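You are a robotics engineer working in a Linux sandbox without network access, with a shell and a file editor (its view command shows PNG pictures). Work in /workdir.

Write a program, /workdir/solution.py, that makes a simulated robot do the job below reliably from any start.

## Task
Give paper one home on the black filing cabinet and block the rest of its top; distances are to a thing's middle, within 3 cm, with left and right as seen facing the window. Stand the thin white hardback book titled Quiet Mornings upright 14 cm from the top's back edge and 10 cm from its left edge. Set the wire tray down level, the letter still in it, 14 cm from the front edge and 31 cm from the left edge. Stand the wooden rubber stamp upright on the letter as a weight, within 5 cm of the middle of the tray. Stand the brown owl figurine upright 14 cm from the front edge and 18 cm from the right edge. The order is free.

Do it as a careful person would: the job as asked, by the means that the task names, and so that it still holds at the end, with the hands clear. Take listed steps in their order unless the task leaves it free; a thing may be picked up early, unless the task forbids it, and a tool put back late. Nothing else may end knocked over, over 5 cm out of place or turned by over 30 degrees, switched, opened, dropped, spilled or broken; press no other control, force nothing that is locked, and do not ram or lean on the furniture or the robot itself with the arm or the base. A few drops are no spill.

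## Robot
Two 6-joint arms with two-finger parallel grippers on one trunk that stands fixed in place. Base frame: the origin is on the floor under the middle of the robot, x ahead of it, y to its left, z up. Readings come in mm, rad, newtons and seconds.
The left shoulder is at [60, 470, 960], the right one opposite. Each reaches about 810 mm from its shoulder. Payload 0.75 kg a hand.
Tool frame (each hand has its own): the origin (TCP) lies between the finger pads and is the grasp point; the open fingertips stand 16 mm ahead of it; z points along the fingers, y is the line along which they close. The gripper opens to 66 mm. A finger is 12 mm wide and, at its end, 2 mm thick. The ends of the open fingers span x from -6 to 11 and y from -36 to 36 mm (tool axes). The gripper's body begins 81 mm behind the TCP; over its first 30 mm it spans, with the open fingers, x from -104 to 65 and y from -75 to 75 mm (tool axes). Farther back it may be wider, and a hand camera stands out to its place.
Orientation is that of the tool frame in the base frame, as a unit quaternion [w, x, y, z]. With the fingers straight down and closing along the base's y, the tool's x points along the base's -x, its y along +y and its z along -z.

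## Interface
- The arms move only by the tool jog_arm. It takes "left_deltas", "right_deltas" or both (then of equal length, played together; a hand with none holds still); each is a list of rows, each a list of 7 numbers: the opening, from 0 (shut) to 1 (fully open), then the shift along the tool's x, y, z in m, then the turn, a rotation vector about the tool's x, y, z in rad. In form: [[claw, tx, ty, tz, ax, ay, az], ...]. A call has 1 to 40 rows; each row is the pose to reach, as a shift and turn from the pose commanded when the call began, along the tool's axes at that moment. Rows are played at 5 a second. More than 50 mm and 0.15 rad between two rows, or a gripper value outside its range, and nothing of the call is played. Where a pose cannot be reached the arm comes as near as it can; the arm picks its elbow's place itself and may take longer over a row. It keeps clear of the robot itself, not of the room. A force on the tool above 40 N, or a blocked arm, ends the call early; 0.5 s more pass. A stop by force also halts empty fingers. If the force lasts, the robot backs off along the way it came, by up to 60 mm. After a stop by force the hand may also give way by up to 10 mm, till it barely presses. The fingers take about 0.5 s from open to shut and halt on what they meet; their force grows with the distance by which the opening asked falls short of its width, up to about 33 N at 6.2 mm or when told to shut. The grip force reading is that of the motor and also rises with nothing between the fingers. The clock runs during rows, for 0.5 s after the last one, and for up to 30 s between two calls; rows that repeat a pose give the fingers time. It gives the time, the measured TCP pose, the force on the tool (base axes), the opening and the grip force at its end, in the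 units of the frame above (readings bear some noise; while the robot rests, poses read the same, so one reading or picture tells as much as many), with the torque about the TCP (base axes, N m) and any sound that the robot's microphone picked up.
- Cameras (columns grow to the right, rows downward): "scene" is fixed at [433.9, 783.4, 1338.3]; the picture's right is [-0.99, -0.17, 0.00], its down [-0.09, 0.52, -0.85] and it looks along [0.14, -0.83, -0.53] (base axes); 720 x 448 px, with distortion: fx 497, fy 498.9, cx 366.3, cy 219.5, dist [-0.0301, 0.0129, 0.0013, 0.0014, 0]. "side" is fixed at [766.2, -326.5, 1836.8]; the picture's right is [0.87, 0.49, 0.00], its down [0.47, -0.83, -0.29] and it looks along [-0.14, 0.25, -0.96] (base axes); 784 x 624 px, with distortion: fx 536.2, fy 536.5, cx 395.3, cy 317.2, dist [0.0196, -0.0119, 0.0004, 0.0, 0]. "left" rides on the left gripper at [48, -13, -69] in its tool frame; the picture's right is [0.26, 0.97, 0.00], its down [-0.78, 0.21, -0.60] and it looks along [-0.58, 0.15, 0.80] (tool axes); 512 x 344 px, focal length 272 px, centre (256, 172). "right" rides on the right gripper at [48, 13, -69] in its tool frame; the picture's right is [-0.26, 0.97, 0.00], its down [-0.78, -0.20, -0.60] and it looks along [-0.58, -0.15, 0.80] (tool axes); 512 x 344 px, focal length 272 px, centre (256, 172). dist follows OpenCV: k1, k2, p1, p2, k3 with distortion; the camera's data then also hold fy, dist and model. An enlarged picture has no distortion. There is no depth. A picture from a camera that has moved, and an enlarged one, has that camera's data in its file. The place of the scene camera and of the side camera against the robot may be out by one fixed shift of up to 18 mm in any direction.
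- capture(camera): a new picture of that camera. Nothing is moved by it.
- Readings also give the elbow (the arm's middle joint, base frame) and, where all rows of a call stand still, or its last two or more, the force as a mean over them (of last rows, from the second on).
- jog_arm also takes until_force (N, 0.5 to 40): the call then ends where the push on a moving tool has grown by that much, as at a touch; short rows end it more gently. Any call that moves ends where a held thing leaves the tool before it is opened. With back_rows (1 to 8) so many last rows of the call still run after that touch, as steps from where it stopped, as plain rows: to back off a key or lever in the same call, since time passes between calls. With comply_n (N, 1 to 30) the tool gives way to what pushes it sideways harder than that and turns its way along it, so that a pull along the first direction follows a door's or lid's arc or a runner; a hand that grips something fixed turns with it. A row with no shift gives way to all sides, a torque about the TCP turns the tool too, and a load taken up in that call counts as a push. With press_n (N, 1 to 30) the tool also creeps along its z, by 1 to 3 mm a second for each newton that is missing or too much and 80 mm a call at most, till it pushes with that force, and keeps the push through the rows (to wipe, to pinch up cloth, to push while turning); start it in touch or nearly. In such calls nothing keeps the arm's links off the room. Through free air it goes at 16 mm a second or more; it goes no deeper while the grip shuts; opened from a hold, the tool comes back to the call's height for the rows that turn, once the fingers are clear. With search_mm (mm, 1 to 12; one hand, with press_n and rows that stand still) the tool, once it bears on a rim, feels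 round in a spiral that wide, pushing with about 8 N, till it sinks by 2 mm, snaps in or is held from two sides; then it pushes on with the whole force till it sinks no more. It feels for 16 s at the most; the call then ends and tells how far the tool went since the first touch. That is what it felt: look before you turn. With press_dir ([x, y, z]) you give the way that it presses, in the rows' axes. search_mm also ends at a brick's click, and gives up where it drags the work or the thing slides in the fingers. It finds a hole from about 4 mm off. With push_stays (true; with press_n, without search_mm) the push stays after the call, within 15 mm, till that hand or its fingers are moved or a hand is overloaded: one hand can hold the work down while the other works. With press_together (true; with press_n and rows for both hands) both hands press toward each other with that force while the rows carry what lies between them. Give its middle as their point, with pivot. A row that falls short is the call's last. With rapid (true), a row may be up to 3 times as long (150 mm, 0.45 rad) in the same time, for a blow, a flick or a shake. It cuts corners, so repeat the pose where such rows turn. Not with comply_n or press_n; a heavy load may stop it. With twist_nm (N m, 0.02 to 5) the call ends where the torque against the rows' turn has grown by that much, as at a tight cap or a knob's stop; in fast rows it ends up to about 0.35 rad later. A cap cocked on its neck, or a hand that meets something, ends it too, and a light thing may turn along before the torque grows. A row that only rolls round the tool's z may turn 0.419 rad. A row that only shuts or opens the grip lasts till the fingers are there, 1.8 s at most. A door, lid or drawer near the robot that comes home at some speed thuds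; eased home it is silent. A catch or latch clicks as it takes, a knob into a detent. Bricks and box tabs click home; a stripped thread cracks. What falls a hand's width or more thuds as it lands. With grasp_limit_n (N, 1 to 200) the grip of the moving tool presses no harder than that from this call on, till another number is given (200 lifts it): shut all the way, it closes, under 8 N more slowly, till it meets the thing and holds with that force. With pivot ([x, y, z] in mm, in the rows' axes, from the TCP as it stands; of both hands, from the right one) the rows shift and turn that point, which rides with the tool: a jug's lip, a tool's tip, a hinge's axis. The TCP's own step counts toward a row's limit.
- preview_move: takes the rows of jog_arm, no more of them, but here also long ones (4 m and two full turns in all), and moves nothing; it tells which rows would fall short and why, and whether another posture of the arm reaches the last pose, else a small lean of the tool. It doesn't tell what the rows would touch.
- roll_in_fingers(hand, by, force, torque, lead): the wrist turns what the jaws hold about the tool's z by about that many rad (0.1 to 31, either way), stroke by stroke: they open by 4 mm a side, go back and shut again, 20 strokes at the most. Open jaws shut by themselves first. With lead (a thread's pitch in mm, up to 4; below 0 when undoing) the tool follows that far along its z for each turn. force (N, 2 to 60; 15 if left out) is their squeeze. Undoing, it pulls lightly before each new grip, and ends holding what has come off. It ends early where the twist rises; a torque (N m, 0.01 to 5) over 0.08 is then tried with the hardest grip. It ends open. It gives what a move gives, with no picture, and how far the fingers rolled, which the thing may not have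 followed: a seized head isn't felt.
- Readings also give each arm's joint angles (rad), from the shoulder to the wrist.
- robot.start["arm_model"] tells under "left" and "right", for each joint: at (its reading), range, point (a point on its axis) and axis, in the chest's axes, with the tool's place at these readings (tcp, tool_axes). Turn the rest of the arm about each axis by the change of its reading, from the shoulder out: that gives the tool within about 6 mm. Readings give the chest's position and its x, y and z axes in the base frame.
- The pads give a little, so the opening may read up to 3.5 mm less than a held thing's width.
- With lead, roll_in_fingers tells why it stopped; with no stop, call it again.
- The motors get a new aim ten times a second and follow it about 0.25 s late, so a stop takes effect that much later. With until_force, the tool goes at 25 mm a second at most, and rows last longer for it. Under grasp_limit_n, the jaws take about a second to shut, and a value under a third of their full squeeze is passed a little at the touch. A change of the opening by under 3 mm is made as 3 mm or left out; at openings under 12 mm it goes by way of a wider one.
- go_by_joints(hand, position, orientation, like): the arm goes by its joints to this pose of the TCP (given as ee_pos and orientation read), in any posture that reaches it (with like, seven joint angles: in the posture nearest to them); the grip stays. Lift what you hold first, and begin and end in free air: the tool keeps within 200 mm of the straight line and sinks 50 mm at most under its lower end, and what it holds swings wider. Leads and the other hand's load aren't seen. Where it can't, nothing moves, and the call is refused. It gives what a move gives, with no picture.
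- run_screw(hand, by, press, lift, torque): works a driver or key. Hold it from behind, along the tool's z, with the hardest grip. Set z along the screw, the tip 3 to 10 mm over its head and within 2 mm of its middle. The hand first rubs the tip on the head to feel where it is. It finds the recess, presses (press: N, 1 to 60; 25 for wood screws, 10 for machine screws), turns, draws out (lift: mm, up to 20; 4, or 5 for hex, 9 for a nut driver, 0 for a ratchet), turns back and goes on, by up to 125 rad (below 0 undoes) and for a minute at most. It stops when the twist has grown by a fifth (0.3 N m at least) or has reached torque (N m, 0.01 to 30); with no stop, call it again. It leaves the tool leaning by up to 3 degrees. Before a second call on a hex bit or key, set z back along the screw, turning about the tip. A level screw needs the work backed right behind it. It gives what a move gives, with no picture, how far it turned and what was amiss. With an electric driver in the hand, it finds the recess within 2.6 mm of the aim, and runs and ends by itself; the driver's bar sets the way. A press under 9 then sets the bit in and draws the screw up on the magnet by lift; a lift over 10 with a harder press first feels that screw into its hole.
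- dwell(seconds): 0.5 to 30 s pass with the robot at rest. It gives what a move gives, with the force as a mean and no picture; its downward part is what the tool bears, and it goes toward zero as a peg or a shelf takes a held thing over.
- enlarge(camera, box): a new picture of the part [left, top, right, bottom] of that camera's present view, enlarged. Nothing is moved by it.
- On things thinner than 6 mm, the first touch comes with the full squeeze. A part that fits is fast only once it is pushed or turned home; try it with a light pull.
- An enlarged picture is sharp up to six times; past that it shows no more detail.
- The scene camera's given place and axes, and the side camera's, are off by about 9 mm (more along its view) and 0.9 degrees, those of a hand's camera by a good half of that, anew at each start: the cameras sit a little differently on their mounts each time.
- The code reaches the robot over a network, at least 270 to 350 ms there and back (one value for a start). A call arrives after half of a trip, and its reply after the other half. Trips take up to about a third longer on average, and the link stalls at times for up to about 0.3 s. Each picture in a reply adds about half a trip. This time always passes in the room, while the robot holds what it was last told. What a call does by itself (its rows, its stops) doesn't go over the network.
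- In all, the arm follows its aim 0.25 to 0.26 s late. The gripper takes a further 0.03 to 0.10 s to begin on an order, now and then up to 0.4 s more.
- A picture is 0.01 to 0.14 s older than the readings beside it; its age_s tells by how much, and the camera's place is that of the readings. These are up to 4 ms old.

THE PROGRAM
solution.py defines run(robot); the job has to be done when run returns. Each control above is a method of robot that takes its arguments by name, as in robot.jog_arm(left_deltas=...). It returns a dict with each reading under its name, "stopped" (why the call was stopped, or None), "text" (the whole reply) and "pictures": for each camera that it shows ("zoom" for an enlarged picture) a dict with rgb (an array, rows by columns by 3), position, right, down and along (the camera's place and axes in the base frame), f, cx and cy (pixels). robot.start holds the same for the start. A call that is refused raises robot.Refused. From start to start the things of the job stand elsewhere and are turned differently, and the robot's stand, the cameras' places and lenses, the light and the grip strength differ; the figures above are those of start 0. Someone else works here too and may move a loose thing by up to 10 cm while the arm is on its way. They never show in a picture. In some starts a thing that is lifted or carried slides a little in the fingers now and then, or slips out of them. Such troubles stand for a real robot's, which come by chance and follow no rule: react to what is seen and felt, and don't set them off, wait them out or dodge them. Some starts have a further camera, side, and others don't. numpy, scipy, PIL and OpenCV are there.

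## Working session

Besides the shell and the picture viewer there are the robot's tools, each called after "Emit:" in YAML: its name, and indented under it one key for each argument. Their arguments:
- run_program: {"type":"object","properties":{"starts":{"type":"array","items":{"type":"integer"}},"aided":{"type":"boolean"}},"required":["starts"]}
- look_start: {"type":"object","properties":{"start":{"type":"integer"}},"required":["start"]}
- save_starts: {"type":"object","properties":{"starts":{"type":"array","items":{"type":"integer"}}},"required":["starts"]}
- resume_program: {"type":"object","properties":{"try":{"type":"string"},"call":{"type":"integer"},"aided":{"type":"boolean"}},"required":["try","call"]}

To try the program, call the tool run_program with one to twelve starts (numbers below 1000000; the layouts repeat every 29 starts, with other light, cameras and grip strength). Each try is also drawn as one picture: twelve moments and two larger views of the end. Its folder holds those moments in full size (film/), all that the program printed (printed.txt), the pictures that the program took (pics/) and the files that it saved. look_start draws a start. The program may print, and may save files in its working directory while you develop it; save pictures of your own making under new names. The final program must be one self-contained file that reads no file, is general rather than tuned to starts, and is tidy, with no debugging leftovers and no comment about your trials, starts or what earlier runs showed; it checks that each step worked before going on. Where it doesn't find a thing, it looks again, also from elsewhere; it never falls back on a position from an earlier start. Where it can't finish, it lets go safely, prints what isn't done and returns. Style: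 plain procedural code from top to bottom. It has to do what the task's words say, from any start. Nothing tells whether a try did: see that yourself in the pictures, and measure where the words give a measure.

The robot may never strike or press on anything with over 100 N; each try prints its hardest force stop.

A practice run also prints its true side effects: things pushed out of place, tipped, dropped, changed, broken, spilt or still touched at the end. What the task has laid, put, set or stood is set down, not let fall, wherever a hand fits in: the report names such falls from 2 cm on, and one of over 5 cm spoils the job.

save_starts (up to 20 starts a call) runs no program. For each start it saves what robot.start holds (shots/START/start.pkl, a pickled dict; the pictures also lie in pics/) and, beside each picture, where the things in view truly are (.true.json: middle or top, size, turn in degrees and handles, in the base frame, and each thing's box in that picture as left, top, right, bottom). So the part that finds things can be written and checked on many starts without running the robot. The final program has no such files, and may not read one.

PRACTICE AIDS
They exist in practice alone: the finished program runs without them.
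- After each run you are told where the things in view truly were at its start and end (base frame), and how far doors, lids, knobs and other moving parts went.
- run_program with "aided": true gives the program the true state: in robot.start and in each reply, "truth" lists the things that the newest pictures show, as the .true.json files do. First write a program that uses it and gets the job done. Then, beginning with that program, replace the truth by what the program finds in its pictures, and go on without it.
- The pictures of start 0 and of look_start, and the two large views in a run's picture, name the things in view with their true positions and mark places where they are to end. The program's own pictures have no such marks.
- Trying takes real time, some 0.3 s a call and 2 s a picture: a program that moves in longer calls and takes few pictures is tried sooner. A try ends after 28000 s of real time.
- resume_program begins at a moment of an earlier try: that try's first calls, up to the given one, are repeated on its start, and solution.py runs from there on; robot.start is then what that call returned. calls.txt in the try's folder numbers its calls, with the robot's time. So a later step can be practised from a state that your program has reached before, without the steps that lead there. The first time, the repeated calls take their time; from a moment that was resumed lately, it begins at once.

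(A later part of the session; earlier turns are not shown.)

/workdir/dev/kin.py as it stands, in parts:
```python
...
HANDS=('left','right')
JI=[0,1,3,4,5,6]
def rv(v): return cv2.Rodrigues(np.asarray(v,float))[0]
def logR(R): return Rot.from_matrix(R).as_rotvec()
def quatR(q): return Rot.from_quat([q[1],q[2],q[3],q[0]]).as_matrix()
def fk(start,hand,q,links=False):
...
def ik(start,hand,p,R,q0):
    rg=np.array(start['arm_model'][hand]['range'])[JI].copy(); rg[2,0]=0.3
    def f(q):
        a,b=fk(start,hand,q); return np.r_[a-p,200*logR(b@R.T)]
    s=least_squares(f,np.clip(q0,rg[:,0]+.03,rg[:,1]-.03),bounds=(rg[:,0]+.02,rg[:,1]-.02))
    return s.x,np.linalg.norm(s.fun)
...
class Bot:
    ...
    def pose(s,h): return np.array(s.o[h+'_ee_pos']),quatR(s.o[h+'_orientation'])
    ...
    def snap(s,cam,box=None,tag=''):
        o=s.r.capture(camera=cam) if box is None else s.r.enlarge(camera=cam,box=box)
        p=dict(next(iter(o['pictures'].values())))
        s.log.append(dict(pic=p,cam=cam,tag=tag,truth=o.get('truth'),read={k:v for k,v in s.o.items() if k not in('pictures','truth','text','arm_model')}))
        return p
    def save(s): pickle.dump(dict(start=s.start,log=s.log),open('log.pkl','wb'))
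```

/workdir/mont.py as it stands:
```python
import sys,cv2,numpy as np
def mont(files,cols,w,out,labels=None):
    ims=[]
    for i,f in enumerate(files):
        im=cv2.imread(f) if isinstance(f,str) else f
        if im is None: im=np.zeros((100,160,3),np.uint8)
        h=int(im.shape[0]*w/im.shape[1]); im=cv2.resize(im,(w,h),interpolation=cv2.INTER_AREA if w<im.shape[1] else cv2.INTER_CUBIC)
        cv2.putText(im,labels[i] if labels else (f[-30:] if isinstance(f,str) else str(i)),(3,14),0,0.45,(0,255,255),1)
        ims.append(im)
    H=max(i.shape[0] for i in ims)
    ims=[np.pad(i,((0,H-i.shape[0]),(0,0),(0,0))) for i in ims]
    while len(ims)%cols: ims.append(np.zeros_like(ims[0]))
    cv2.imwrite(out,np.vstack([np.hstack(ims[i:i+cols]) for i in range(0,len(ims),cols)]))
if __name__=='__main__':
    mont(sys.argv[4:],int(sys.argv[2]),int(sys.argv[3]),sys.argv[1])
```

View /workdir/view/a.png

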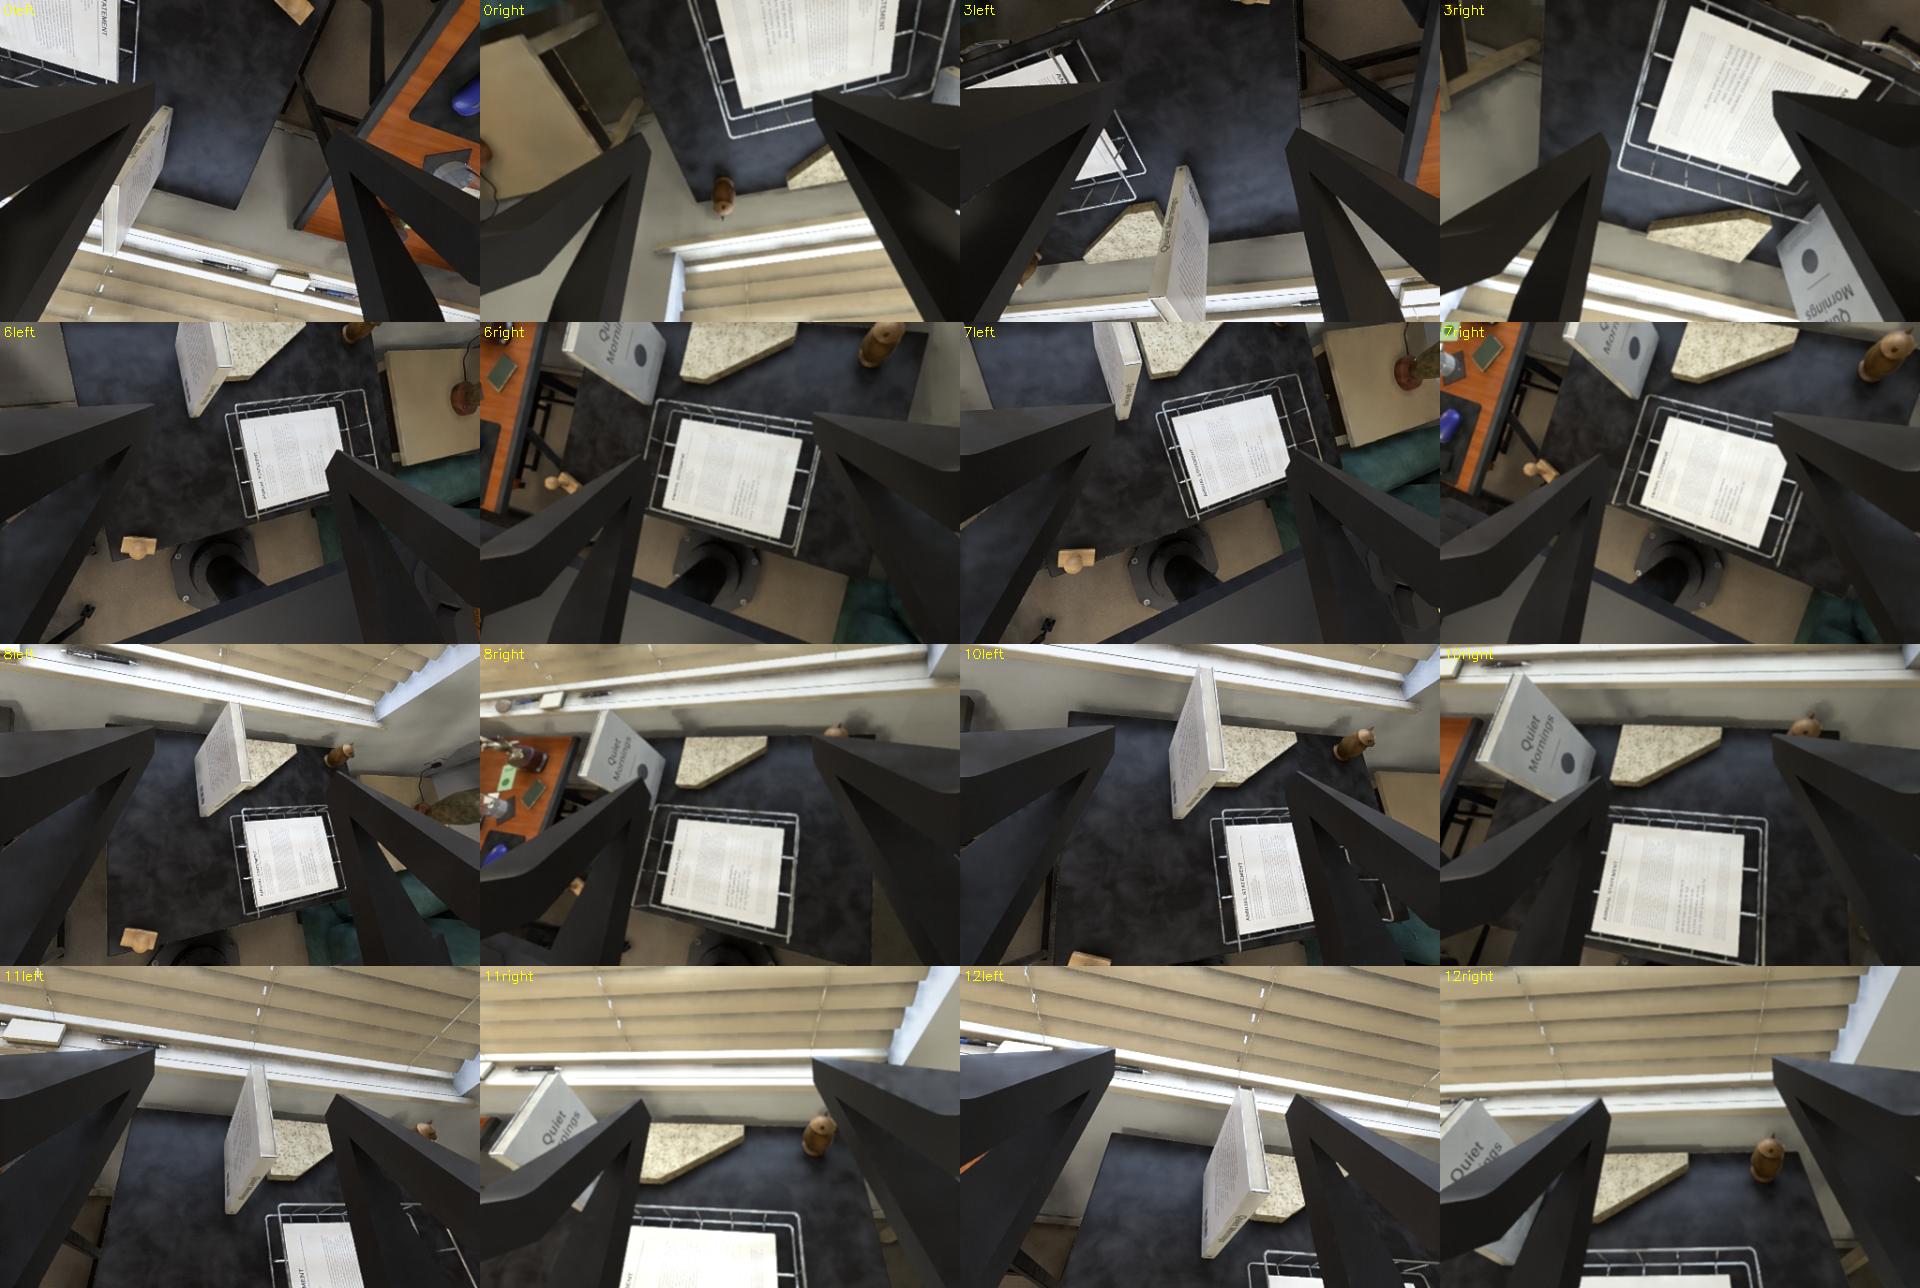

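```bash
cd /workdir/dev; cat > vis.py <<'E'
from kin import *
import json
from scipy.ndimage import map_coordinates
def loadpic(base):
    p=json.load(open(base+'.json')); p={k:(np.array(v) if isinstance(v,list) else v) for k,v in p.items()}
    p['rgb']=cv2.imread(base+'.png')[...,::-1].copy(); return p
def camRt(p):
    return Rot.from_matrix(np.array([p['right'],p['down'],p['along']]).T).as_matrix(),np.array(p['position'],float)
def project(p,R,t,X):
    c=(np.asarray(X,float)-t)@R; z=np.maximum(c[...,2:],1); x=c[...,:2]/z
    if 'dist' in p:
        k1,k2,p1,p2,k3=p['dist']; r2=np.minimum((x**2).sum(-1,keepdims=True),2); a,b=x[...,:1],x[...,1:]
        x=x*(1+k1*r2+k2*r2**2)+np.concatenate([2*p1*a*b+p2*(r2+2*a*a),p1*(r2+2*b*b)+2*p2*a*b],-1)
    return x*[p['f'],p.get('fy',p['f'])]+[p['cx']-.5,p['cy']-.5]
def place(X,c,yaw): return np.asarray(X,float)@rv([0,0,np.radians(yaw)]).T+c
def loop(P): P=np.array(P,float); return [(P[i],P[(i+1)%len(P)]) for i in range(len(P))]
def rect(a,b,z): return loop([(-a,-b,z),(a,-b,z),(a,b,z),(-a,b,z)])
def boxsegs(a,b,z0,z1): return rect(a,b,z0)+rect(a,b,z1)+[(np.array([i*a,j*b,z0]),np.array([i*a,j*b,z1])) for i in(-1,1) for j in(-1,1)]
def sample(segs,step,trim=0):
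    P=[];T=[];I=[]
    for k,(a,b) in enumerate(segs):
        a=np.array(a,float);b=np.array(b,float)
        L=np.linalg.norm(b-a); n=max(2,int((L-2*trim)/step)); d=(b-a)/L
        P.append(a+np.outer(trim+(np.arange(n)+.5)/n*(L-2*trim),d)); T.append(np.tile(d,(n,1))); I+= [k]*n
    return np.vstack(P),np.vstack(T),np.array(I)
def draw(im,p,R,t,segs,col=(0,255,0),s=1,step=6):
    P,_,_=sample(segs,step)
    for u in project(p,R,t,P):
        if np.all(np.abs(u)<5000): cv2.circle(im,(int(((u[0]+.5)*s-.5)*16),int(((u[1]+.5)*s-.5)*16)),10,col,-1,cv2.LINE_AA,4)
def truthd(L): return {t['name']+('_t' if 'top' in t else ''):t for t in L}
E
cat > g1.py <<'E'
from vis import *
sys=__import__('sys'); sys.path.append('..')
from mont import mont
def corners(p):
    g=cv2.GaussianBlur(p['rgb'].min(2),(0,0),1.5); m=(g>0.6*np.percentile(g,97)).astype(np.uint8)
    m=cv2.morphologyEx(m,cv2.MORPH_OPEN,np.ones((11,11)))
    c=max(cv2.findContours(m,0,1)[0],key=cv2.contourArea)
    return cv2.approxPolyDP(cv2.convexHull(c),15,True)[:,0]
out=[]
for base,C in (('../runs/004_start15/pics/001_zoom',(457,-129)),('../runs/004_start3/pics/001_zoom',(429,-252)),('../runs/004_start5/pics/001_zoom',(448,-189)),('../runs/003_start0/pics/007_zoom',(530,-272))):
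    p=loadpic(base); R,t=camRt(p)
    # wires as parameters
    def wires(v):
        a,b,zt,zb,px=v[:5]
        S=[((-a,b,zt),(a,b,zt)),((-a,-b,zt),(a,-b,zt)),((a,-b,zt),(a,b,zt)),((-a,b,zb),(-a,b,zt)),((-a,-b,zb),(-a,-b,zt))]+rect(a,b,zb)
        return S
    S=[(place(a,(*C,780),1),place(b,(*C,780),1)) for a,b in wires([123,173,76,10,41])]
    im=p['rgb'][...,::-1].copy(); draw(im,p,R,t,S); out.append(im)
mont(out,2,800,'../view/a.png')
E
python3 g1.py
```

```text
(no output)
```

View /workdir/view/a.png

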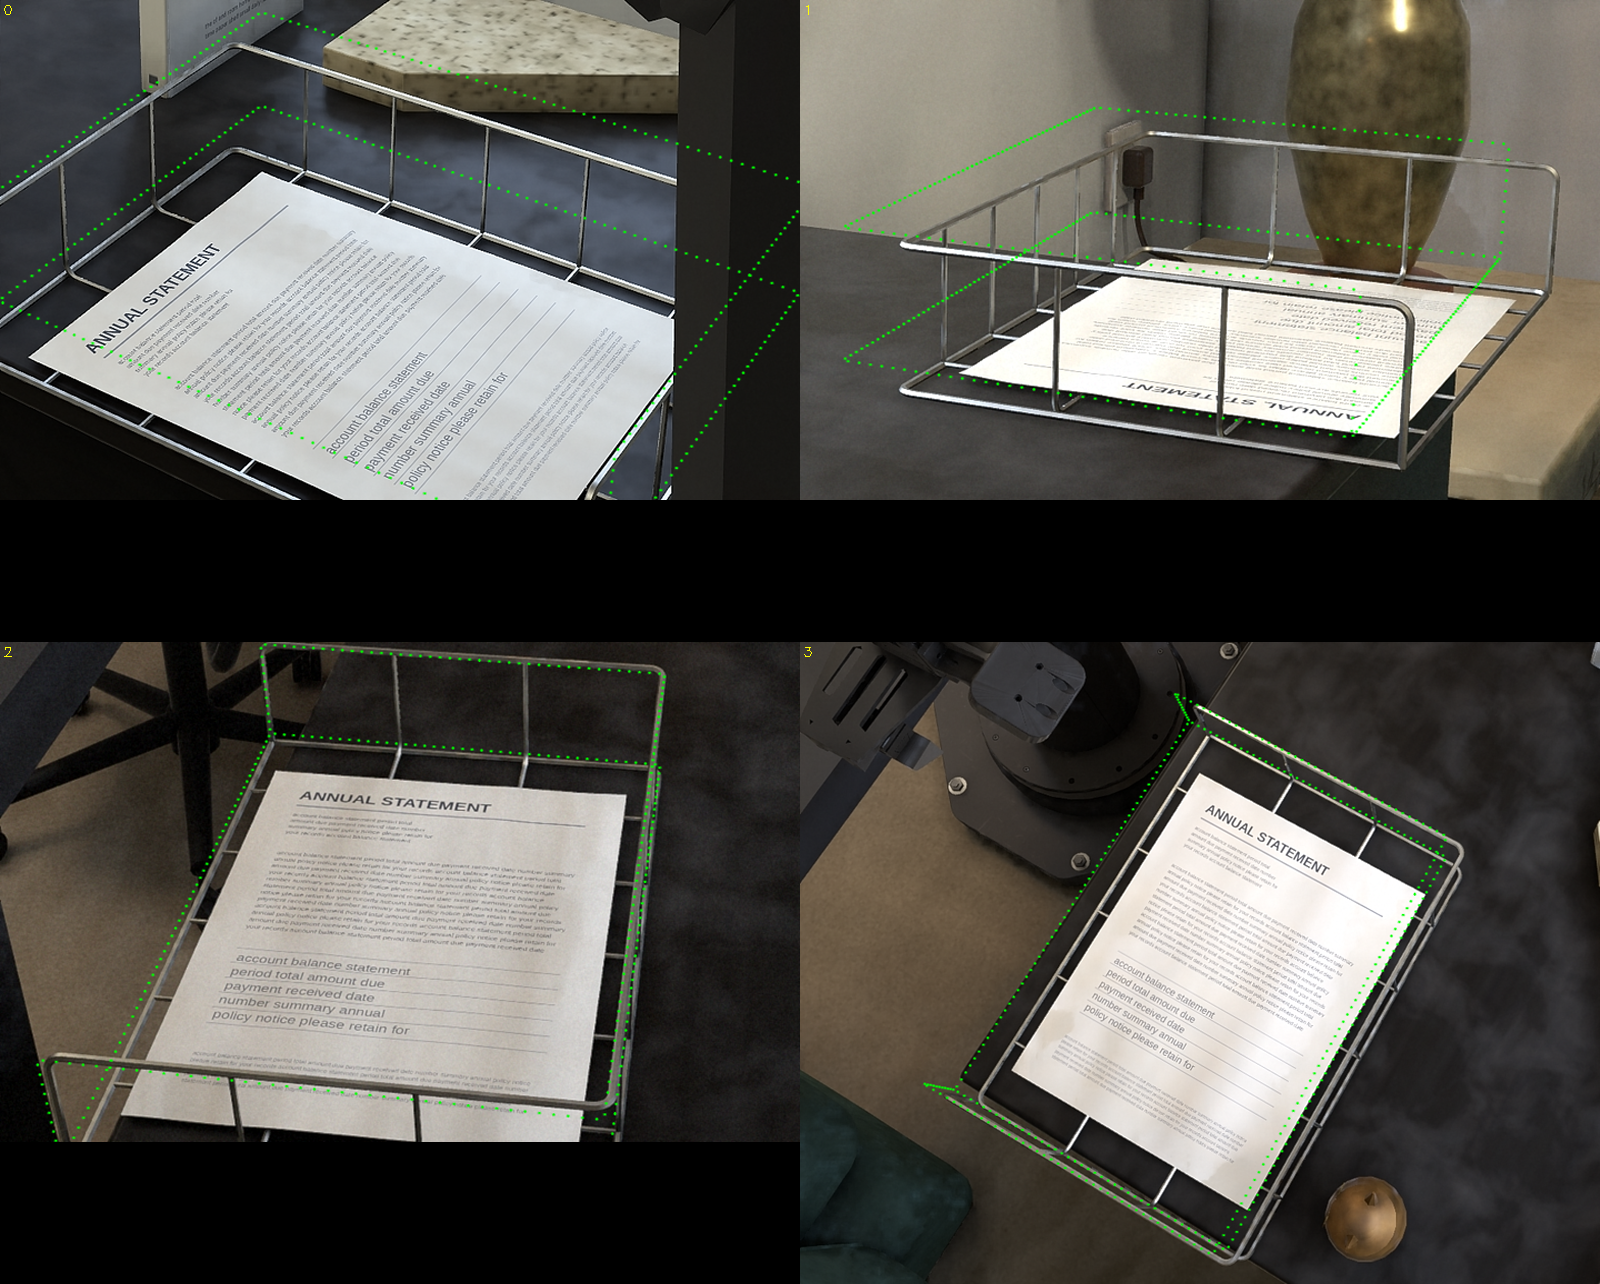

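```bash
cd /workdir/dev; cat > g2.py <<'E'
from vis import *
import sys; sys.path.append('..')
from mont import mont
np.set_printoptions(precision=1,suppress=True,linewidth=160)
B=['../runs/004_start15/pics/001_zoom','../runs/004_start3/pics/001_zoom','../runs/004_start5/pics/001_zoom']
Cs=[(457,-129),(429,-252),(448,-189)]
P=[loadpic(b) for b in B]
names='a b zt zb px1 px2 y1 dy lx ly af'.split(); v0=np.array([123,173,76,10,41,-41,115,-57,-3,0,-123.])
def pts(v):
    a,b,zt,zb,px1,px2,y1,dy,lx,ly,af=v; L=lambda i,j:(lx+i*108,ly+j*139.7,4.5)
    return [[(L(1,1),(261,171)),(L(-1,1),(28,357)),((px1,b,zt),(152,99)),((px2,b,zt),(62,163)),((px1,b,zb),(153,205)),((px2,b,zb),(64,272))]
      +[((a,y1+k*dy,zt),u) for k,u in enumerate([(305,72),(393,97),(488,126),(586,155)])]+[((a,y1+k*dy,zb),u) for k,u in enumerate([(304,173),(391,200),(484,231),(581,263)])],
     [(x,(u[0]-800,u[1])) for x,u in [(L(1,1),(958,375)),(L(-1,1),(1398,439)),(L(-1,-1),(1514,299)),(L(1,-1),(1152,259)),((px1,b,zt),(1058,266)),((px2,b,zt),(1224,286)),((px1,b,zb),(1056,409)),((px2,b,zb),(1220,436)),
      ((px1,-b,zt),(1277,143)),((px2,-b,zt),(1409,156)),((px1,-b,zb),(1272,261)),((px2,-b,zb),(1403,277)),((af,b,zb),(1403,467)),((af,-b,zb),(1549,293)),((af,b,zt),(1410,304)),((af,-b,zt),(1559,167))]],
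     [(x,(u[0],u[1]-642)) for x,u in [(L(-1,1),(275,771)),(L(1,1),(626,795)),(L(-1,-1),(121,1115)),((px2,b,zt),(394,654)),((px1,b,zt),(526,661)),((px2,b,zb),(400,747)),((px1,b,zb),(526,758)),((af,b,zb),(273,741)),((px2,-b,zt),(234,1075)),((px1,-b,zt),(416,1090))]]]
def cam(i,x): R,t=camRt(P[i]); return rv(x[:3])@R,t+x[3:]
def f(x):
    v=x[:len(v0)]; r=[[ (v[0]+v[10])*1,(v[4]+v[5]),v[9]*1]]
    for i,L in enumerate(pts(v)):
        c=x[len(v0)+6*i:][:6]; R,t=cam(i,c)
        r+=[(project(P[i],R,t,place([l[0] for l in L],(*Cs[i],780),1))-(np.array([l[1] for l in L])*.9-.5)).ravel(),c[:3]/0.015,c[3:]/15]
    return np.concatenate(r)
s=least_squares(f,np.r_[v0,np.zeros(18)],loss='soft_l1'); print(dict(zip(names,s.x.round(1).tolist()))); print(np.abs(s.fun).mean(), s.x[len(v0):].reshape(3,6)*[57,57,57,1,1,1])
E
python3 g2.py
```

```text
{'a': 120.5, 'b': 171.8, 'zt': 74.3, 'zb': 3.7, 'px1': 40.1, 'px2': -39.2, 'y1': 117.3, 'dy': -60.4, 'lx': -3.2, 'ly': -0.1, 'af': -121.4}
0.8448781493336719 [[  1.   -0.1  -0.6  16.2  -8.1   0.7]
 [ -1.   -0.8   1.1   1.1   9.8 -12.6]
 [  0.1   0.4  -0.7  -4.3  -5.4  -3.7]]
```

```bash
cd /workdir/dev; cat > gt.py <<'E'
from vis import *
import sys; sys.path.append('..')
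from mont import mont
np.set_printoptions(precision=1,suppress=True,linewidth=160)
def fingermask(hand):
    m=np.zeros((344,512),np.uint8)
    for P in ([(0,88),(155,83),(152,110),(30,322),(0,322)],[(330,135),(345,130),(480,220),(480,322),(350,322),(327,150)]):
        P=np.array(P)*512/480
        if hand=='right': P[:,0]=512-P[:,0]
        cv2.fillPoly(m,[P.astype(np.int32)],1)
    return cv2.dilate(m,np.ones((35,35)))>0
def traysegs():
    a,b,zt,zb=122,172.5,75,4.5
    S=[((-a,b,zt),(a,b,zt)),((-a,-b,zt),(a,-b,zt)),((a,-b,zt),(a,b,zt))]+rect(a,b,zb)
    return S
def model(T,t):
    "points, tangents, outward, kind: +1 inside bright, -1 inside dark, 0 ridge, 2 any"
    out=[]
    def add(S,c,yaw,kind,step,trim,cen=None):
        S=[(place(a,c,yaw),place(b,c,yaw)) for a,b in S]; P,D,_=sample(S,step,trim)
        cen=np.array(c,float) if cen is None else cen
        out.append((P,D,np.tile(cen,(len(P),1)),np.full(len(P),kind)))
    C=np.array(T['filing cabinet top_t']['top']); add(rect(255,395,-2),C,0,-1,10,15)
    tr=T['wire letter tray']; c=np.r_[tr['centre'][:2],780]; add(traysegs(),c,tr['yaw']+90,0,12,12)
    if 'letter' in T:
        L=np.array(T['letter']['corners']); add(loop(L),np.zeros(3),0,1,8,5,L.mean(0))
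    else: add(rect(108,139.7,4.5),c+[-3,1,0],1,1,8,5)
    b=np.array(T['hardback book']['centre']); H=np.array([80,11,123.]); v=t-b; S=[]
    for ax in range(3):
        i,j=[k for k in range(3) if k!=ax]
        for si in(-1,1):
            for sj in(-1,1):
                if (si*v[i]>H[i])!=(sj*v[j]>H[j]):
                    p=np.zeros(3);p[i]=si*H[i];p[j]=sj*H[j];e=np.eye(3)[ax]*H[ax]; S.append((p-e,p+e))
    add(S,b,0,1,8,3)
    n0=sum(len(o[0]) for o in out[:-1])
    P,D,O,K=[np.concatenate(x) for x in zip(*out)]
    d=P-t; lo=(b-H-3-t)/d; hi=(b+H+3-t)/d
    hid=(np.minimum(lo,hi).max(1)<np.minimum(np.maximum(lo,hi).min(1),1)); hid[n0:]=False
    return P[~hid],D[~hid],O[~hid],K[~hid]
def normals(p,R,t,P,D,O):
    u=project(p,R,t,P); d=project(p,R,t,P+D)-u; d/=np.linalg.norm(d,axis=1,keepdims=True)+1e-9
    n=np.c_[-d[:,1],d[:,0]]; s=np.sign(((project(p,R,t,P+(O-P)*0.02)-u)*n).sum(1)); return u,n*s[:,None]
def gray(p): return np.log(p['rgb'].astype(np.float32).mean(2)+12)
def coarse(p,mask,R,t,M,rng=9,step=0.75):
    P,D,O,K=M; g=cv2.GaussianBlur(gray(p),(0,0),1.2); gx=cv2.Sobel(g,5,1,0)/8; gy=cv2.Sobel(g,5,0,1)/8
    mag=np.hypot(gx,gy); ang=np.arctan2(gy,gx); maps=[]
    for k in range(16):
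        r=np.minimum(mag/0.06,1)*np.clip((np.cos(ang-k*np.pi/8)-0.85)/0.12,0,1)
        r=cv2.GaussianBlur(cv2.dilate(r.astype(np.float32),np.ones((5,5))),(0,0),2); r=r-cv2.GaussianBlur(r,(0,0),20)*0.7; r[mask]=0; maps.append(np.pad(r,1))
    maps=np.array(maps); u,n=normals(p,R,t,P,D,O); n[K==-1]*=-1
    kk=np.round(np.arctan2(n[:,1],n[:,0])/(np.pi/8)).astype(int)%16
    c=(P-t)@R; ok=c[:,2]>50; c=c[ok]; kk=kk[ok]
    a=np.radians(np.arange(-rng,rng+.01,step)); G=np.array(np.meshgrid(a,a,a)).reshape(3,-1).T
    Rs=Rot.from_rotvec(G).as_matrix().astype(np.float32); x=c.astype(np.float32)@Rs
    U=np.clip((x[...,0]/x[...,2]*p['f']+p['cx']+1).astype(int),0,513); V=np.clip((x[...,1]/x[...,2]*p['f']+p['cy']+1).astype(int),0,345)
    sc=maps[kk,V,U].sum(1); i=sc.argmax(); return R@Rs[i],sc[i]
def measure(p,g,mask,R,t,M,rng):
    P,D,O,K=M; u,n=normals(p,R,t,P,D,O); s=np.arange(-rng-2,rng+2.01,.5)
    ok=(u[:,0]>4)&(u[:,0]<g.shape[1]-5)&(u[:,1]>4)&(u[:,1]<g.shape[0]-5)&(((P-t)@R)[:,2]>20)
    ok[ok]&=~mask[u[ok,1].astype(int),u[ok,0].astype(int)]
    tn=np.c_[n[:,1],-n[:,0]]; pr=0
    for w in(-2,-1,0,1,2):
        x=u[:,None]+n[:,None]*s[None,:,None]+tn[:,None]*w; pr=pr+map_coordinates(g,[x[...,1],x[...,0]],order=1,mode='nearest')/5
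    lg=np.log(pr+12); st=(pr[:,6:-2]-pr[:,2:-6])*K[:,None]; ri=pr[:,4:-4]-np.maximum(pr[:,8:],pr[:,:-8])
    r=np.where((K==0)[:,None],ri,st)/(pr.mean(1,keepdims=True)+12); ss=s[4:-4]
    i=np.clip((r*np.exp(-.5*(ss/rng)**2)).argmax(1),1,len(ss)-2); j=np.arange(len(u))
    a,b,c=r[j,i-1],r[j,i],r[j,i+1]; ok&=(b>=a)&(b>=c)&(b>0.06)
    off=ss[i]+.5*np.clip(.5*(a-c)/np.minimum(a-2*b+c,-1e-9),-1,1)
    return P[ok],(u+n*off[:,None])[ok],n[ok],np.minimum(b[ok]/0.3,1)
def solve(e,T):
    p=e['pic']; R0,t0=camRt(p); mask=fingermask(e['cam']); M=model(T,t0)
    R,sc=coarse(p,mask,R0,t0,M); t=t0.copy(); g=cv2.GaussianBlur(p['rgb'].astype(np.float32).mean(2),(0,0),.7)
    for rng in(8,8,6,4,3,2,2):
        M=model(T,t); P,u,n,w=measure(p,g,mask,R,t,M,rng)
        f=lambda x:np.r_[((project(p,rv(x[:3])@R,t+x[3:],P)-u)*n).sum(1)*w,(t+x[3:]-t0)/20]
        s=least_squares(f,np.zeros(6),loss='cauchy',f_scale=rng/5,x_scale=[.003]*3+[1]*3); R=rv(s.x[:3])@R; t=t+s.x[3:]
    sd=np.sqrt(np.diag(np.linalg.inv(s.jac.T@s.jac)))*0.7
    return R,t,(np.abs(s.fun)<.6).sum(),len(P),sd,M
if __name__=='__main__':
  for run in sys.argv[1:]:
    D=pickle.load(open(f'../runs/{run}/log.pkl','rb')); T=truthd(D['start']['truth']); ims=[];G=[]
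    for e in D['log']:
        R,t,ni,n,sd,M=solve(e,T); R0,t0=camRt(e['pic']); G.append((R,t,ni,n,sd))
        im=e['pic']['rgb'][...,::-1].copy()
        for u in project(e['pic'],R,t,M[0]): cv2.circle(im,(int(u[0]*16),int(u[1]*16)),10,(0,255,0),-1,cv2.LINE_AA,4)
        ims.append(im)
    pickle.dump(G,open(f'../runs/{run}/gt.pkl','wb'))
    mont(ims[12:24],4,480,'../view/a.png')
    if run==sys.argv[1]:
      for h in HANDS:
        for e,(R,t,ni,n,sd) in zip(D['log'],G):
            R0,t0=camRt(e['pic'])
            if e['cam']==h: print(e['tag'],h,ni,n,np.degrees(logR(R@R0.T)),np.degrees(logR(R0.T@R)),t-t0,sd[3:].max().round(1))
E
python3 gt.py 005_start2 005_start0 005_start11
```

```text
0 left 100 115 [-2.9  0.2  3.5] [ 0.8  0.  -4.5] [-21.    1.  -13.2] 3.2
1 left 150 156 [-1.5  3.   2.7] [ 2.6  0.1 -3.4] [ 6.4 -5.7  8.5] 2.1
2 left 200 205 [-1.6  2.5  3. ] [ 1.7 -0.6 -3.8] [0.1 1.3 0.4] 0.9
3 left 142 167 [-2.3  2.9  3.9] [ 1.9 -0.1 -5. ] [ 0.  -2.   1.5] 1.3
4 left 132 132 [-2.4  2.7  2.4] [ 3.1  0.3 -3.1] [2.9 4.8 6.1] 2.7
5 left 230 261 [-2.7  3.3  2.4] [-2.4  0.8 -4.1] [-1.   2.4 -7.6] 2.1
6 left 244 258 [-3.5  2.7  2.1] [-1.1  3.9 -2.7] [-1.5  8.2 -4.6] 1.5
7 left 258 285 [-3.5  3.1  2.1] [-1.1  4.1 -2.8] [-0.4 10.3 -6.7] 1.3
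8 left 247 269 [-4.1  2.7  1.6] [-1.2  3.6 -3.6] [ 2.3  4.2 -0.5] 2.4
9 left 267 287 [-3.2  2.7  2.1] [-1.4  3.8 -2.4] [ 0.3  9.1 -2.9] 0.9
10 left 202 225 [-4.5  2.7  2.9] [-1.4  3.5 -4.7] [ 1.7 11.8 -5.9] 1.1
11 left 130 131 [-5.5  1.9  2.9] [-1.   2.8 -5.8] [ 2.6 18.8 -9.3] 1.3
12 left 126 133 [-5.7  1.2  3.3] [-0.7  1.9 -6.4] [ 2.9 20.6 -7.9] 1.3
13 left 254 266 [-3.5  2.7  2.1] [-1.1  3.9 -2.7] [-1.4  8.3 -4.3] 1.4
14 left 103 116 [-2.8  0.6  3.4] [ 1.1  0.1 -4.3] [-17.5   1.  -10.3] 3.3
0 right 147 156 [-2.8  0.1 -0. ] [-0.6 -2.1 -1.7] [-6.  -0.9 -0. ] 1.3
1 right 100 121 [-2.4  0.2 -0.2] [ 0.6 -2.  -1.3] [-5.9 -1.3  1.2] 1.8
2 right 221 240 [-2.2 -0.3  0.2] [ 0.6 -1.8 -1.3] [-1.3 -6.2 -1.1] 1.1
3 right 189 198 [-2.8 -0.4  0.3] [ 0.6 -2.  -1.9] [-1.9 -1.1 -2.7] 0.8
4 right 149 155 [-2.7  0.1 -0.1] [-0.6 -2.1 -1.6] [-5.3 -1.6 -0.6] 1.5
5 right 153 188 [-3.6  1.8 -0.1] [2.6 2.8 1.2] [17.2 15.2  3.9] 3.0
6 right 247 288 [-1.5  0.5 -0.1] [-0.8  1.3  0.3] [-1.5 -2.2 -4.4] 2.0
7 right 224 230 [-1.6  0.4 -0.1] [-0.8  1.4  0.3] [-1.1 -3.  -2.7] 1.9
8 right 231 292 [-2.2  0.5  0. ] [-0.8  2.1 -0.5] [-4.7  6.4 -0.5] 2.3
9 right 224 248 [-1.5  0.7 -0.2] [-0.9  1.3  0.5] [-0.5 -1.9 -2.4] 1.1
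10 right 210 239 [-1.7  0.2 -0. ] [-0.4  1.6 -0.4] [-0.6 -0.1 -3.3] 1.7
11 right 127 130 [-1.9 -0.6 -0.7] [ 0.5  1.9 -0.6] [-3.3  4.   4.7] 2.4
12 right 101 99 [-1.8 -1.4 -0.7] [ 1.4  1.7 -0.8] [-4.1  5.7  5.5] 2.1
13 right 255 282 [-1.4  0.5 -0.1] [-0.7  1.3  0.3] [-2.  -2.6 -4.2] 1.9
14 right 134 144 [-2.7  0.1 -0.1] [-0.6 -2.1 -1.6] [-5.8 -1.1 -0.2] 1.4/workdir/dev/gt.py:38: RuntimeWarning: divide by zero encountered in divide
  d=P-t; lo=(b-H-3-t)/d; hi=(b+H+3-t)/d
```

View /workdir/view/a.png

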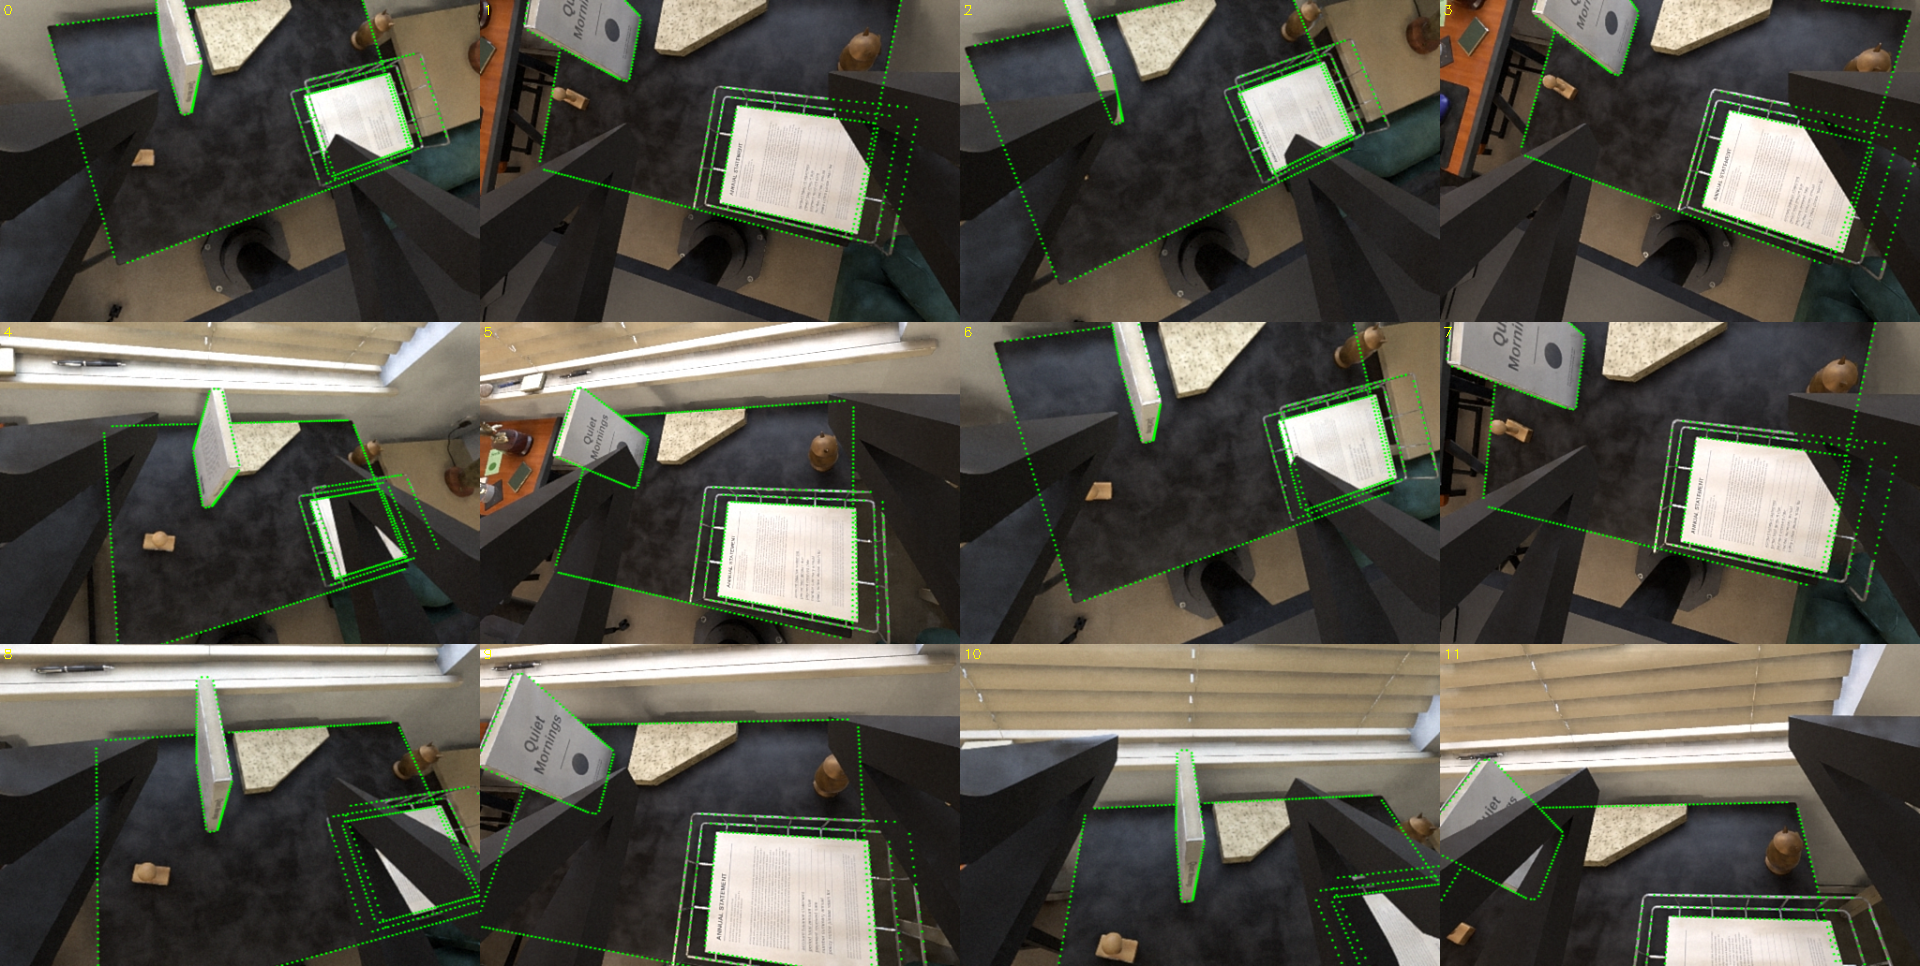

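```bash
cd /workdir/dev; cat > cal.py <<'E'
from gt import *
import warnings; warnings.simplefilter('ignore')
np.set_printoptions(precision=2,suppress=True,linewidth=170)
def gravtau(s,h,q):
    p,R,P,A=fk(s,h,q,True)
    M=[(P[1]+P[2])/2,(P[2]+P[4])/2,(P[4]+p)/2]; m=[0.8,0.7,0.9]; tau=np.zeros(6)
    for j in range(6):
        for k,first in enumerate((1,3,5)):
            if j<=first: tau[j]+=A[j]@np.cross((M[k]-P[j])/1000,[0,0,-9.8*m[k]])
    return tau
for run in sys.argv[1:]:
  D=pickle.load(open(f'../runs/{run}/log.pkl','rb')); s=D['start']; T=truthd(s['truth']); G=pickle.load(open(f'../runs/{run}/gt.pkl','rb'))
  for h in HANDS:
    E=[(e,g) for e,g in zip(D['log'],G) if e['cam']==h]; data=[]
    for e,g in E:
        p=e['pic']; q=np.array(e['read'][h+'_joint angles'])[JI]
        pe,Re=np.array(e['read'][h+'_ee_pos']),quatR(e['read'][h+'_orientation']); R0,t0=camRt(p)
        q,_=ik(s,h,pe,Re,q)
        data.append(dict(p=p,q=q,tau=gravtau(s,h,q),Rc=Re.T@R0,tc=Re.T@(t0-pe),g=cv2.GaussianBlur(p['rgb'].astype(np.float32).mean(2),(0,0),.7),cur=g[:2]))
    Rc=Rot.from_matrix([d['Rc'] for d in data]).mean().as_matrix(); tc=np.mean([d['tc'] for d in data],0)
    def cam(x,d):
        q=d['q']+x[:6]+x[12:18]*d['tau']+x[18:24]*np.tanh(d['tau']/0.1); a,b=fk(s,h,q); return b@rv(x[6:9])@Rc,a+b@(tc+x[9:12])
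    mask=fingermask(h)
    for name,sg in (('off',[1e-6]*12),('off+grav',[1e-6,.01,.01,.03,.03,1e-6]+[1e-6]*6),('+lash',[1e-6,.01,.01,.03,.03,1e-6]+[1e-6,1e-6,1e-6,.02,.02,1e-6])):
        sig=np.array([.05]*6+[.015]*3+[6]*3+sg); x=np.zeros(24)
        for d,(e,g) in zip(data,E): d['cur']=g[:2]
        for rng in(2,4,3,2):
            ms=[measure(d['p'],d['g'],mask,*d['cur'],model(T,d['cur'][1]),rng) for d in data]
            def f(y):
                x=y*sig
                return np.concatenate([((project(d['p'],*cam(x,d),P)-u)*n).sum(1)*w for d,(P,u,n,w) in zip(data,ms)]+[y])
            r=least_squares(f,x/sig,loss='soft_l1',f_scale=.4); x=r.x*sig
            for d in data: d['cur']=cam(x,d)
        print(run,h,name,len(r.fun),'rms',np.sqrt(np.mean(r.fun**2)).round(3),'off',np.degrees(x[:6]),'mount',np.degrees(x[6:9]),x[9:12],'k',np.degrees(x[13:17]),'b',np.degrees(x[21:23]))
    print('  ',[ (round(np.degrees(np.linalg.norm(logR(d['cur'][0]@g[0].T))),1).item(),round(np.linalg.norm(d['cur'][1]-g[1])).__int__()) for d,(e,g) in zip(data,E)])
E
python3 cal.py 005_start2 005_start0 005_start11
```

```text
005_start2 left off 2864 rms 0.45 off [-1.2  -0.38  0.01  2.96  1.03  3.23] mount [ 0.28  0.34 -0.06] [-3.78 -1.91  2.29] k [ 0. -0.  0. -0.] b [ 0. -0.]
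005_start2 left off+grav 2862 rms 0.44 off [-1.26 -0.85  0.33  3.01  0.94  3.14] mount [ 0.29  0.36 -0.07] [-4.05 -1.51  3.32] k [ 0.04 -0.03  0.25  0.12] b [0. 0.]
005_start2 left +lash 2860 rms 0.44 off [-1.25 -0.85  0.41  3.    0.92  3.14] mount [ 0.29  0.35 -0.07] [-3.88 -1.56  3.23] k [ 0.04 -0.05  0.11  0.13] b [0.04 0.  ]
   [(2.3, 27), (1.1, 12), (0.2, 3), (0.4, 3), (0.6, 6), (0.8, 8), (0.3, 2), (0.3, 3), (0.5, 8), (0.3, 3), (0.1, 2), (0.4, 4), (0.5, 4), (0.2, 2), (2.0, 22)]
005_start2 right off 2892 rms 0.513 off [ 0.48  0.42 -0.5  -1.83  1.66 -0.14] mount [ 0.53 -0.07  0.  ] [ 1.72 -0.53 -0.7 ] k [-0.  0. -0.  0.] b [-0. -0.]
005_start2 right off+grav 2863 rms 0.516 off [ 0.48  0.34 -0.32 -1.83  1.53 -0.12] mount [ 0.53 -0.02  0.  ] [ 1.4  -0.6  -0.27] k [-0.02  0.01 -0.14  0.12] b [-0. -0.]
005_start2 right +lash 2935 rms 0.524 off [ 0.5   0.4  -0.45 -1.85  1.6  -0.1 ] mount [0.52 0.   0.01] [ 1.03 -0.69  0.17] k [-0.03  0.03  0.39  0.24] b [-0.15 -0.09]
   [(0.5, 3), (0.3, 3), (0.5, 6), (0.4, 4), (0.4, 3), (2.5, 25), (0.4, 4), (0.4, 4), (0.6, 7), (0.3, 3), (0.3, 4), (0.3, 4), (0.5, 3), (0.4, 5), (0.5, 3)]
005_start0 left off 2704 rms 0.541 off [ 0.84 -0.17  0.22 -2.27 -0.62 -4.01] mount [0.98 0.03 0.07] [-1.63  5.84  3.31] k [-0.  0. -0. -0.] b [-0. -0.]
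005_start0 left off+grav 2701 rms 0.489 off [ 1.05  0.46 -1.23 -2.47 -0.17 -3.8 ] mount [ 0.96 -0.21  0.06] [-0.09  4.93  1.5 ] k [ 0.01  0.2  -0.49 -0.58] b [-0. -0.]
005_start0 left +lash 2717 rms 0.489 off [ 1.05  0.5  -1.26 -2.47 -0.15 -3.81] mount [ 0.96 -0.21  0.06] [-0.15  4.93  1.38] k [ 0.01  0.2  -0.32 -0.58] b [-0.06 -0.02]
   [(1.5, 17), (0.8, 9), (0.6, 6), (0.7, 7), (2.1, 23), (1.0, 11), (0.5, 5), (0.4, 5), (0.6, 8), (0.3, 3), (0.9, 10), (0.7, 9), (0.7, 9), (0.5, 5), (1.6, 20)]
005_start0 right off 3365 rms 0.494 off [ 0.36 -0.33  0.34 -0.95 -0.23 -1.51] mount [ 0.1   0.68 -0.1 ] [8.06 1.39 5.29] k [ 0. -0.  0. -0.] b [ 0. -0.]
005_start0 right off+grav 3342 rms 0.481 off [ 0.32 -1.39  0.48 -0.92 -0.34 -1.55] mount [ 0.13  0.75 -0.1 ] [7.55 1.57 7.57] k [0.1  0.05 0.53 0.31] b [ 0. -0.]
005_start0 right +lash 3341 rms 0.477 off [ 0.3  -1.31  0.85 -0.91 -0.41 -1.56] mount [ 0.12  0.78 -0.1 ] [7.36 1.48 7.25] k [ 0.08 -0.02  0.39  0.44] b [ 0.04 -0.06]
   [(1.0, 11), (0.7, 7), (0.3, 2), (0.3, 1), (1.0, 11), (0.4, 3), (0.2, 2), (0.3, 4), (0.2, 3), (0.4, 3), (0.3, 2), (0.6, 8), (0.7, 6), (0.1, 1), (1.0, 11)]
005_start11 left off 2482 rms 0.451 off [-0.06 -0.52  0.14  0.57 -0.15 -3.14] mount [0.16 0.53 0.14] [-2.12 -1.74  0.18] k [ 0. -0.  0. -0.] b [0. 0.]
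005_start11 left off+grav 2437 rms 0.408 off [-0.16 -0.82  0.96  0.66 -0.2  -3.24] mount [0.16 0.44 0.14] [-1.67 -1.68 -0.45] k [ 0.06 -0.22  0.1  -0.09] b [0. 0.]
005_start11 left +lash 2480 rms 0.409 off [-0.14 -0.88  0.96  0.64 -0.23 -3.21] mount [0.15 0.41 0.14] [-1.38 -1.88 -0.27] k [ 0.06 -0.21  0.02 -0.16] b [0.02 0.06]
   [(0.1, 1), (0.7, 9), (0.4, 4), (0.6, 5), (0.2, 2), (2.6, 27), (0.1, 1), (0.1, 1), (0.5, 6), (0.1, 1), (0.4, 4), (0.4, 7), (0.4, 6), (0.1, 2), (0.4, 4)]
005_start11 right off 2844 rms 0.507 off [ 0.56  0.78 -0.89 -2.57  2.05  2.43] mount [ 0.4  -0.19  0.12] [-7.61 -2.45  9.4 ] k [-0.  0. -0.  0.] b [-0.  0.]
005_start11 right off+grav 2817 rms 0.5 off [ 0.59  1.1  -1.17 -2.59  2.01  2.44] mount [ 0.36 -0.19  0.12] [-7.03 -3.01  8.82] k [-0.03  0.06 -0.3   0.06] b [0. 0.]
005_start11 right +lash 2768 rms 0.499 off [ 0.57  1.   -1.01 -2.57  1.93  2.43] mount [ 0.35 -0.2   0.12] [-6.99 -3.06  8.94] k [-0.03  0.05 -0.61  0.06] b [0.12 0.03]
   [(0.4, 3), (0.3, 3), (0.2, 3), (0.2, 1), (0.4, 3), (0.8, 8), (0.2, 2), (0.3, 3), (0.6, 6), (0.3, 3), (0.7, 6), (0.5, 4), (0.2, 2), (0.2, 2), (0.4, 4)]
```

```bash
cd /workdir; cat > dev/exp2.py <<'E'
def run(robot):
    b=Bot(robot); s=robot.start; out=[]
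    cmd={h:b.pose(h) for h in HANDS}; qc={h:ik(s,h,*cmd[h],b.q(h))[0] for h in HANDS}
    def go(q,n,hold=0):
        args={}
        u=np.arange(1,n+1)/n; u=np.r_[u*u*(3-2*u),np.ones(hold)]
        for h in HANDS:
            p0,R0=cmd[h]; path=[fk(s,h,qc[h]+(q-qc[h])*x) for x in u]
            args[h+'_deltas']=[[b.claw[h],*(R0.T@(p-p0)/1000).tolist(),*logR(R0.T@R).tolist()] for p,R in path]
            cmd[h]=path[-1]; qc[h]=q.copy()
        b.o=robot.jog_arm(**args)
        out.append((q.copy(),{h:ik(s,h,*b.pose(h),q)[0] for h in HANDS},b.o['t'],{h:b.o[h+'_wrist_force'] for h in HANDS}))
    try:
        q=np.array([0.5,0.2,1.0,0.1,1.6,-1.2]); go(q,24)
        q=np.array([0.5,0.0,1.3,-0.3,0.9,-2.7]); go(q,24)
        for d in [1]*6+[0,0]+[-1]*8+[0]+[1]*8:
            q=q+d*0.008; go(q,1)
        for c in (1,0.75,0.5,0.25,0,1):
            for h in HANDS: b.claw[h]=c
            go(q,1,4)
            for h in HANDS: b.snap(h,tag='claw%s'%c)
        q=np.array([0.5,-0.3,1.3,-0.3,0.3,-2.7]); go(q,14)
        for c in (1,0.75,0.5,0.25,0,1):
            for h in HANDS: b.claw[h]=c
            go(q,1,4)
            for h in HANDS: b.snap(h,tag='claw%s'%c)
        q=np.array([0.2,0.5,0.8,-0.3,0.7,-2.7]); go(q,24)
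        for d in [1]*6+[0,0]+[-1]*8+[0]+[1]*8:
            q=q+d*0.008; go(q,1)
    finally:
        b.save(); pickle.dump(out,open('lag.pkl','wb'))
E
cat dev/kin.py dev/exp2.py > solution.py
```

```text
(no output)
```

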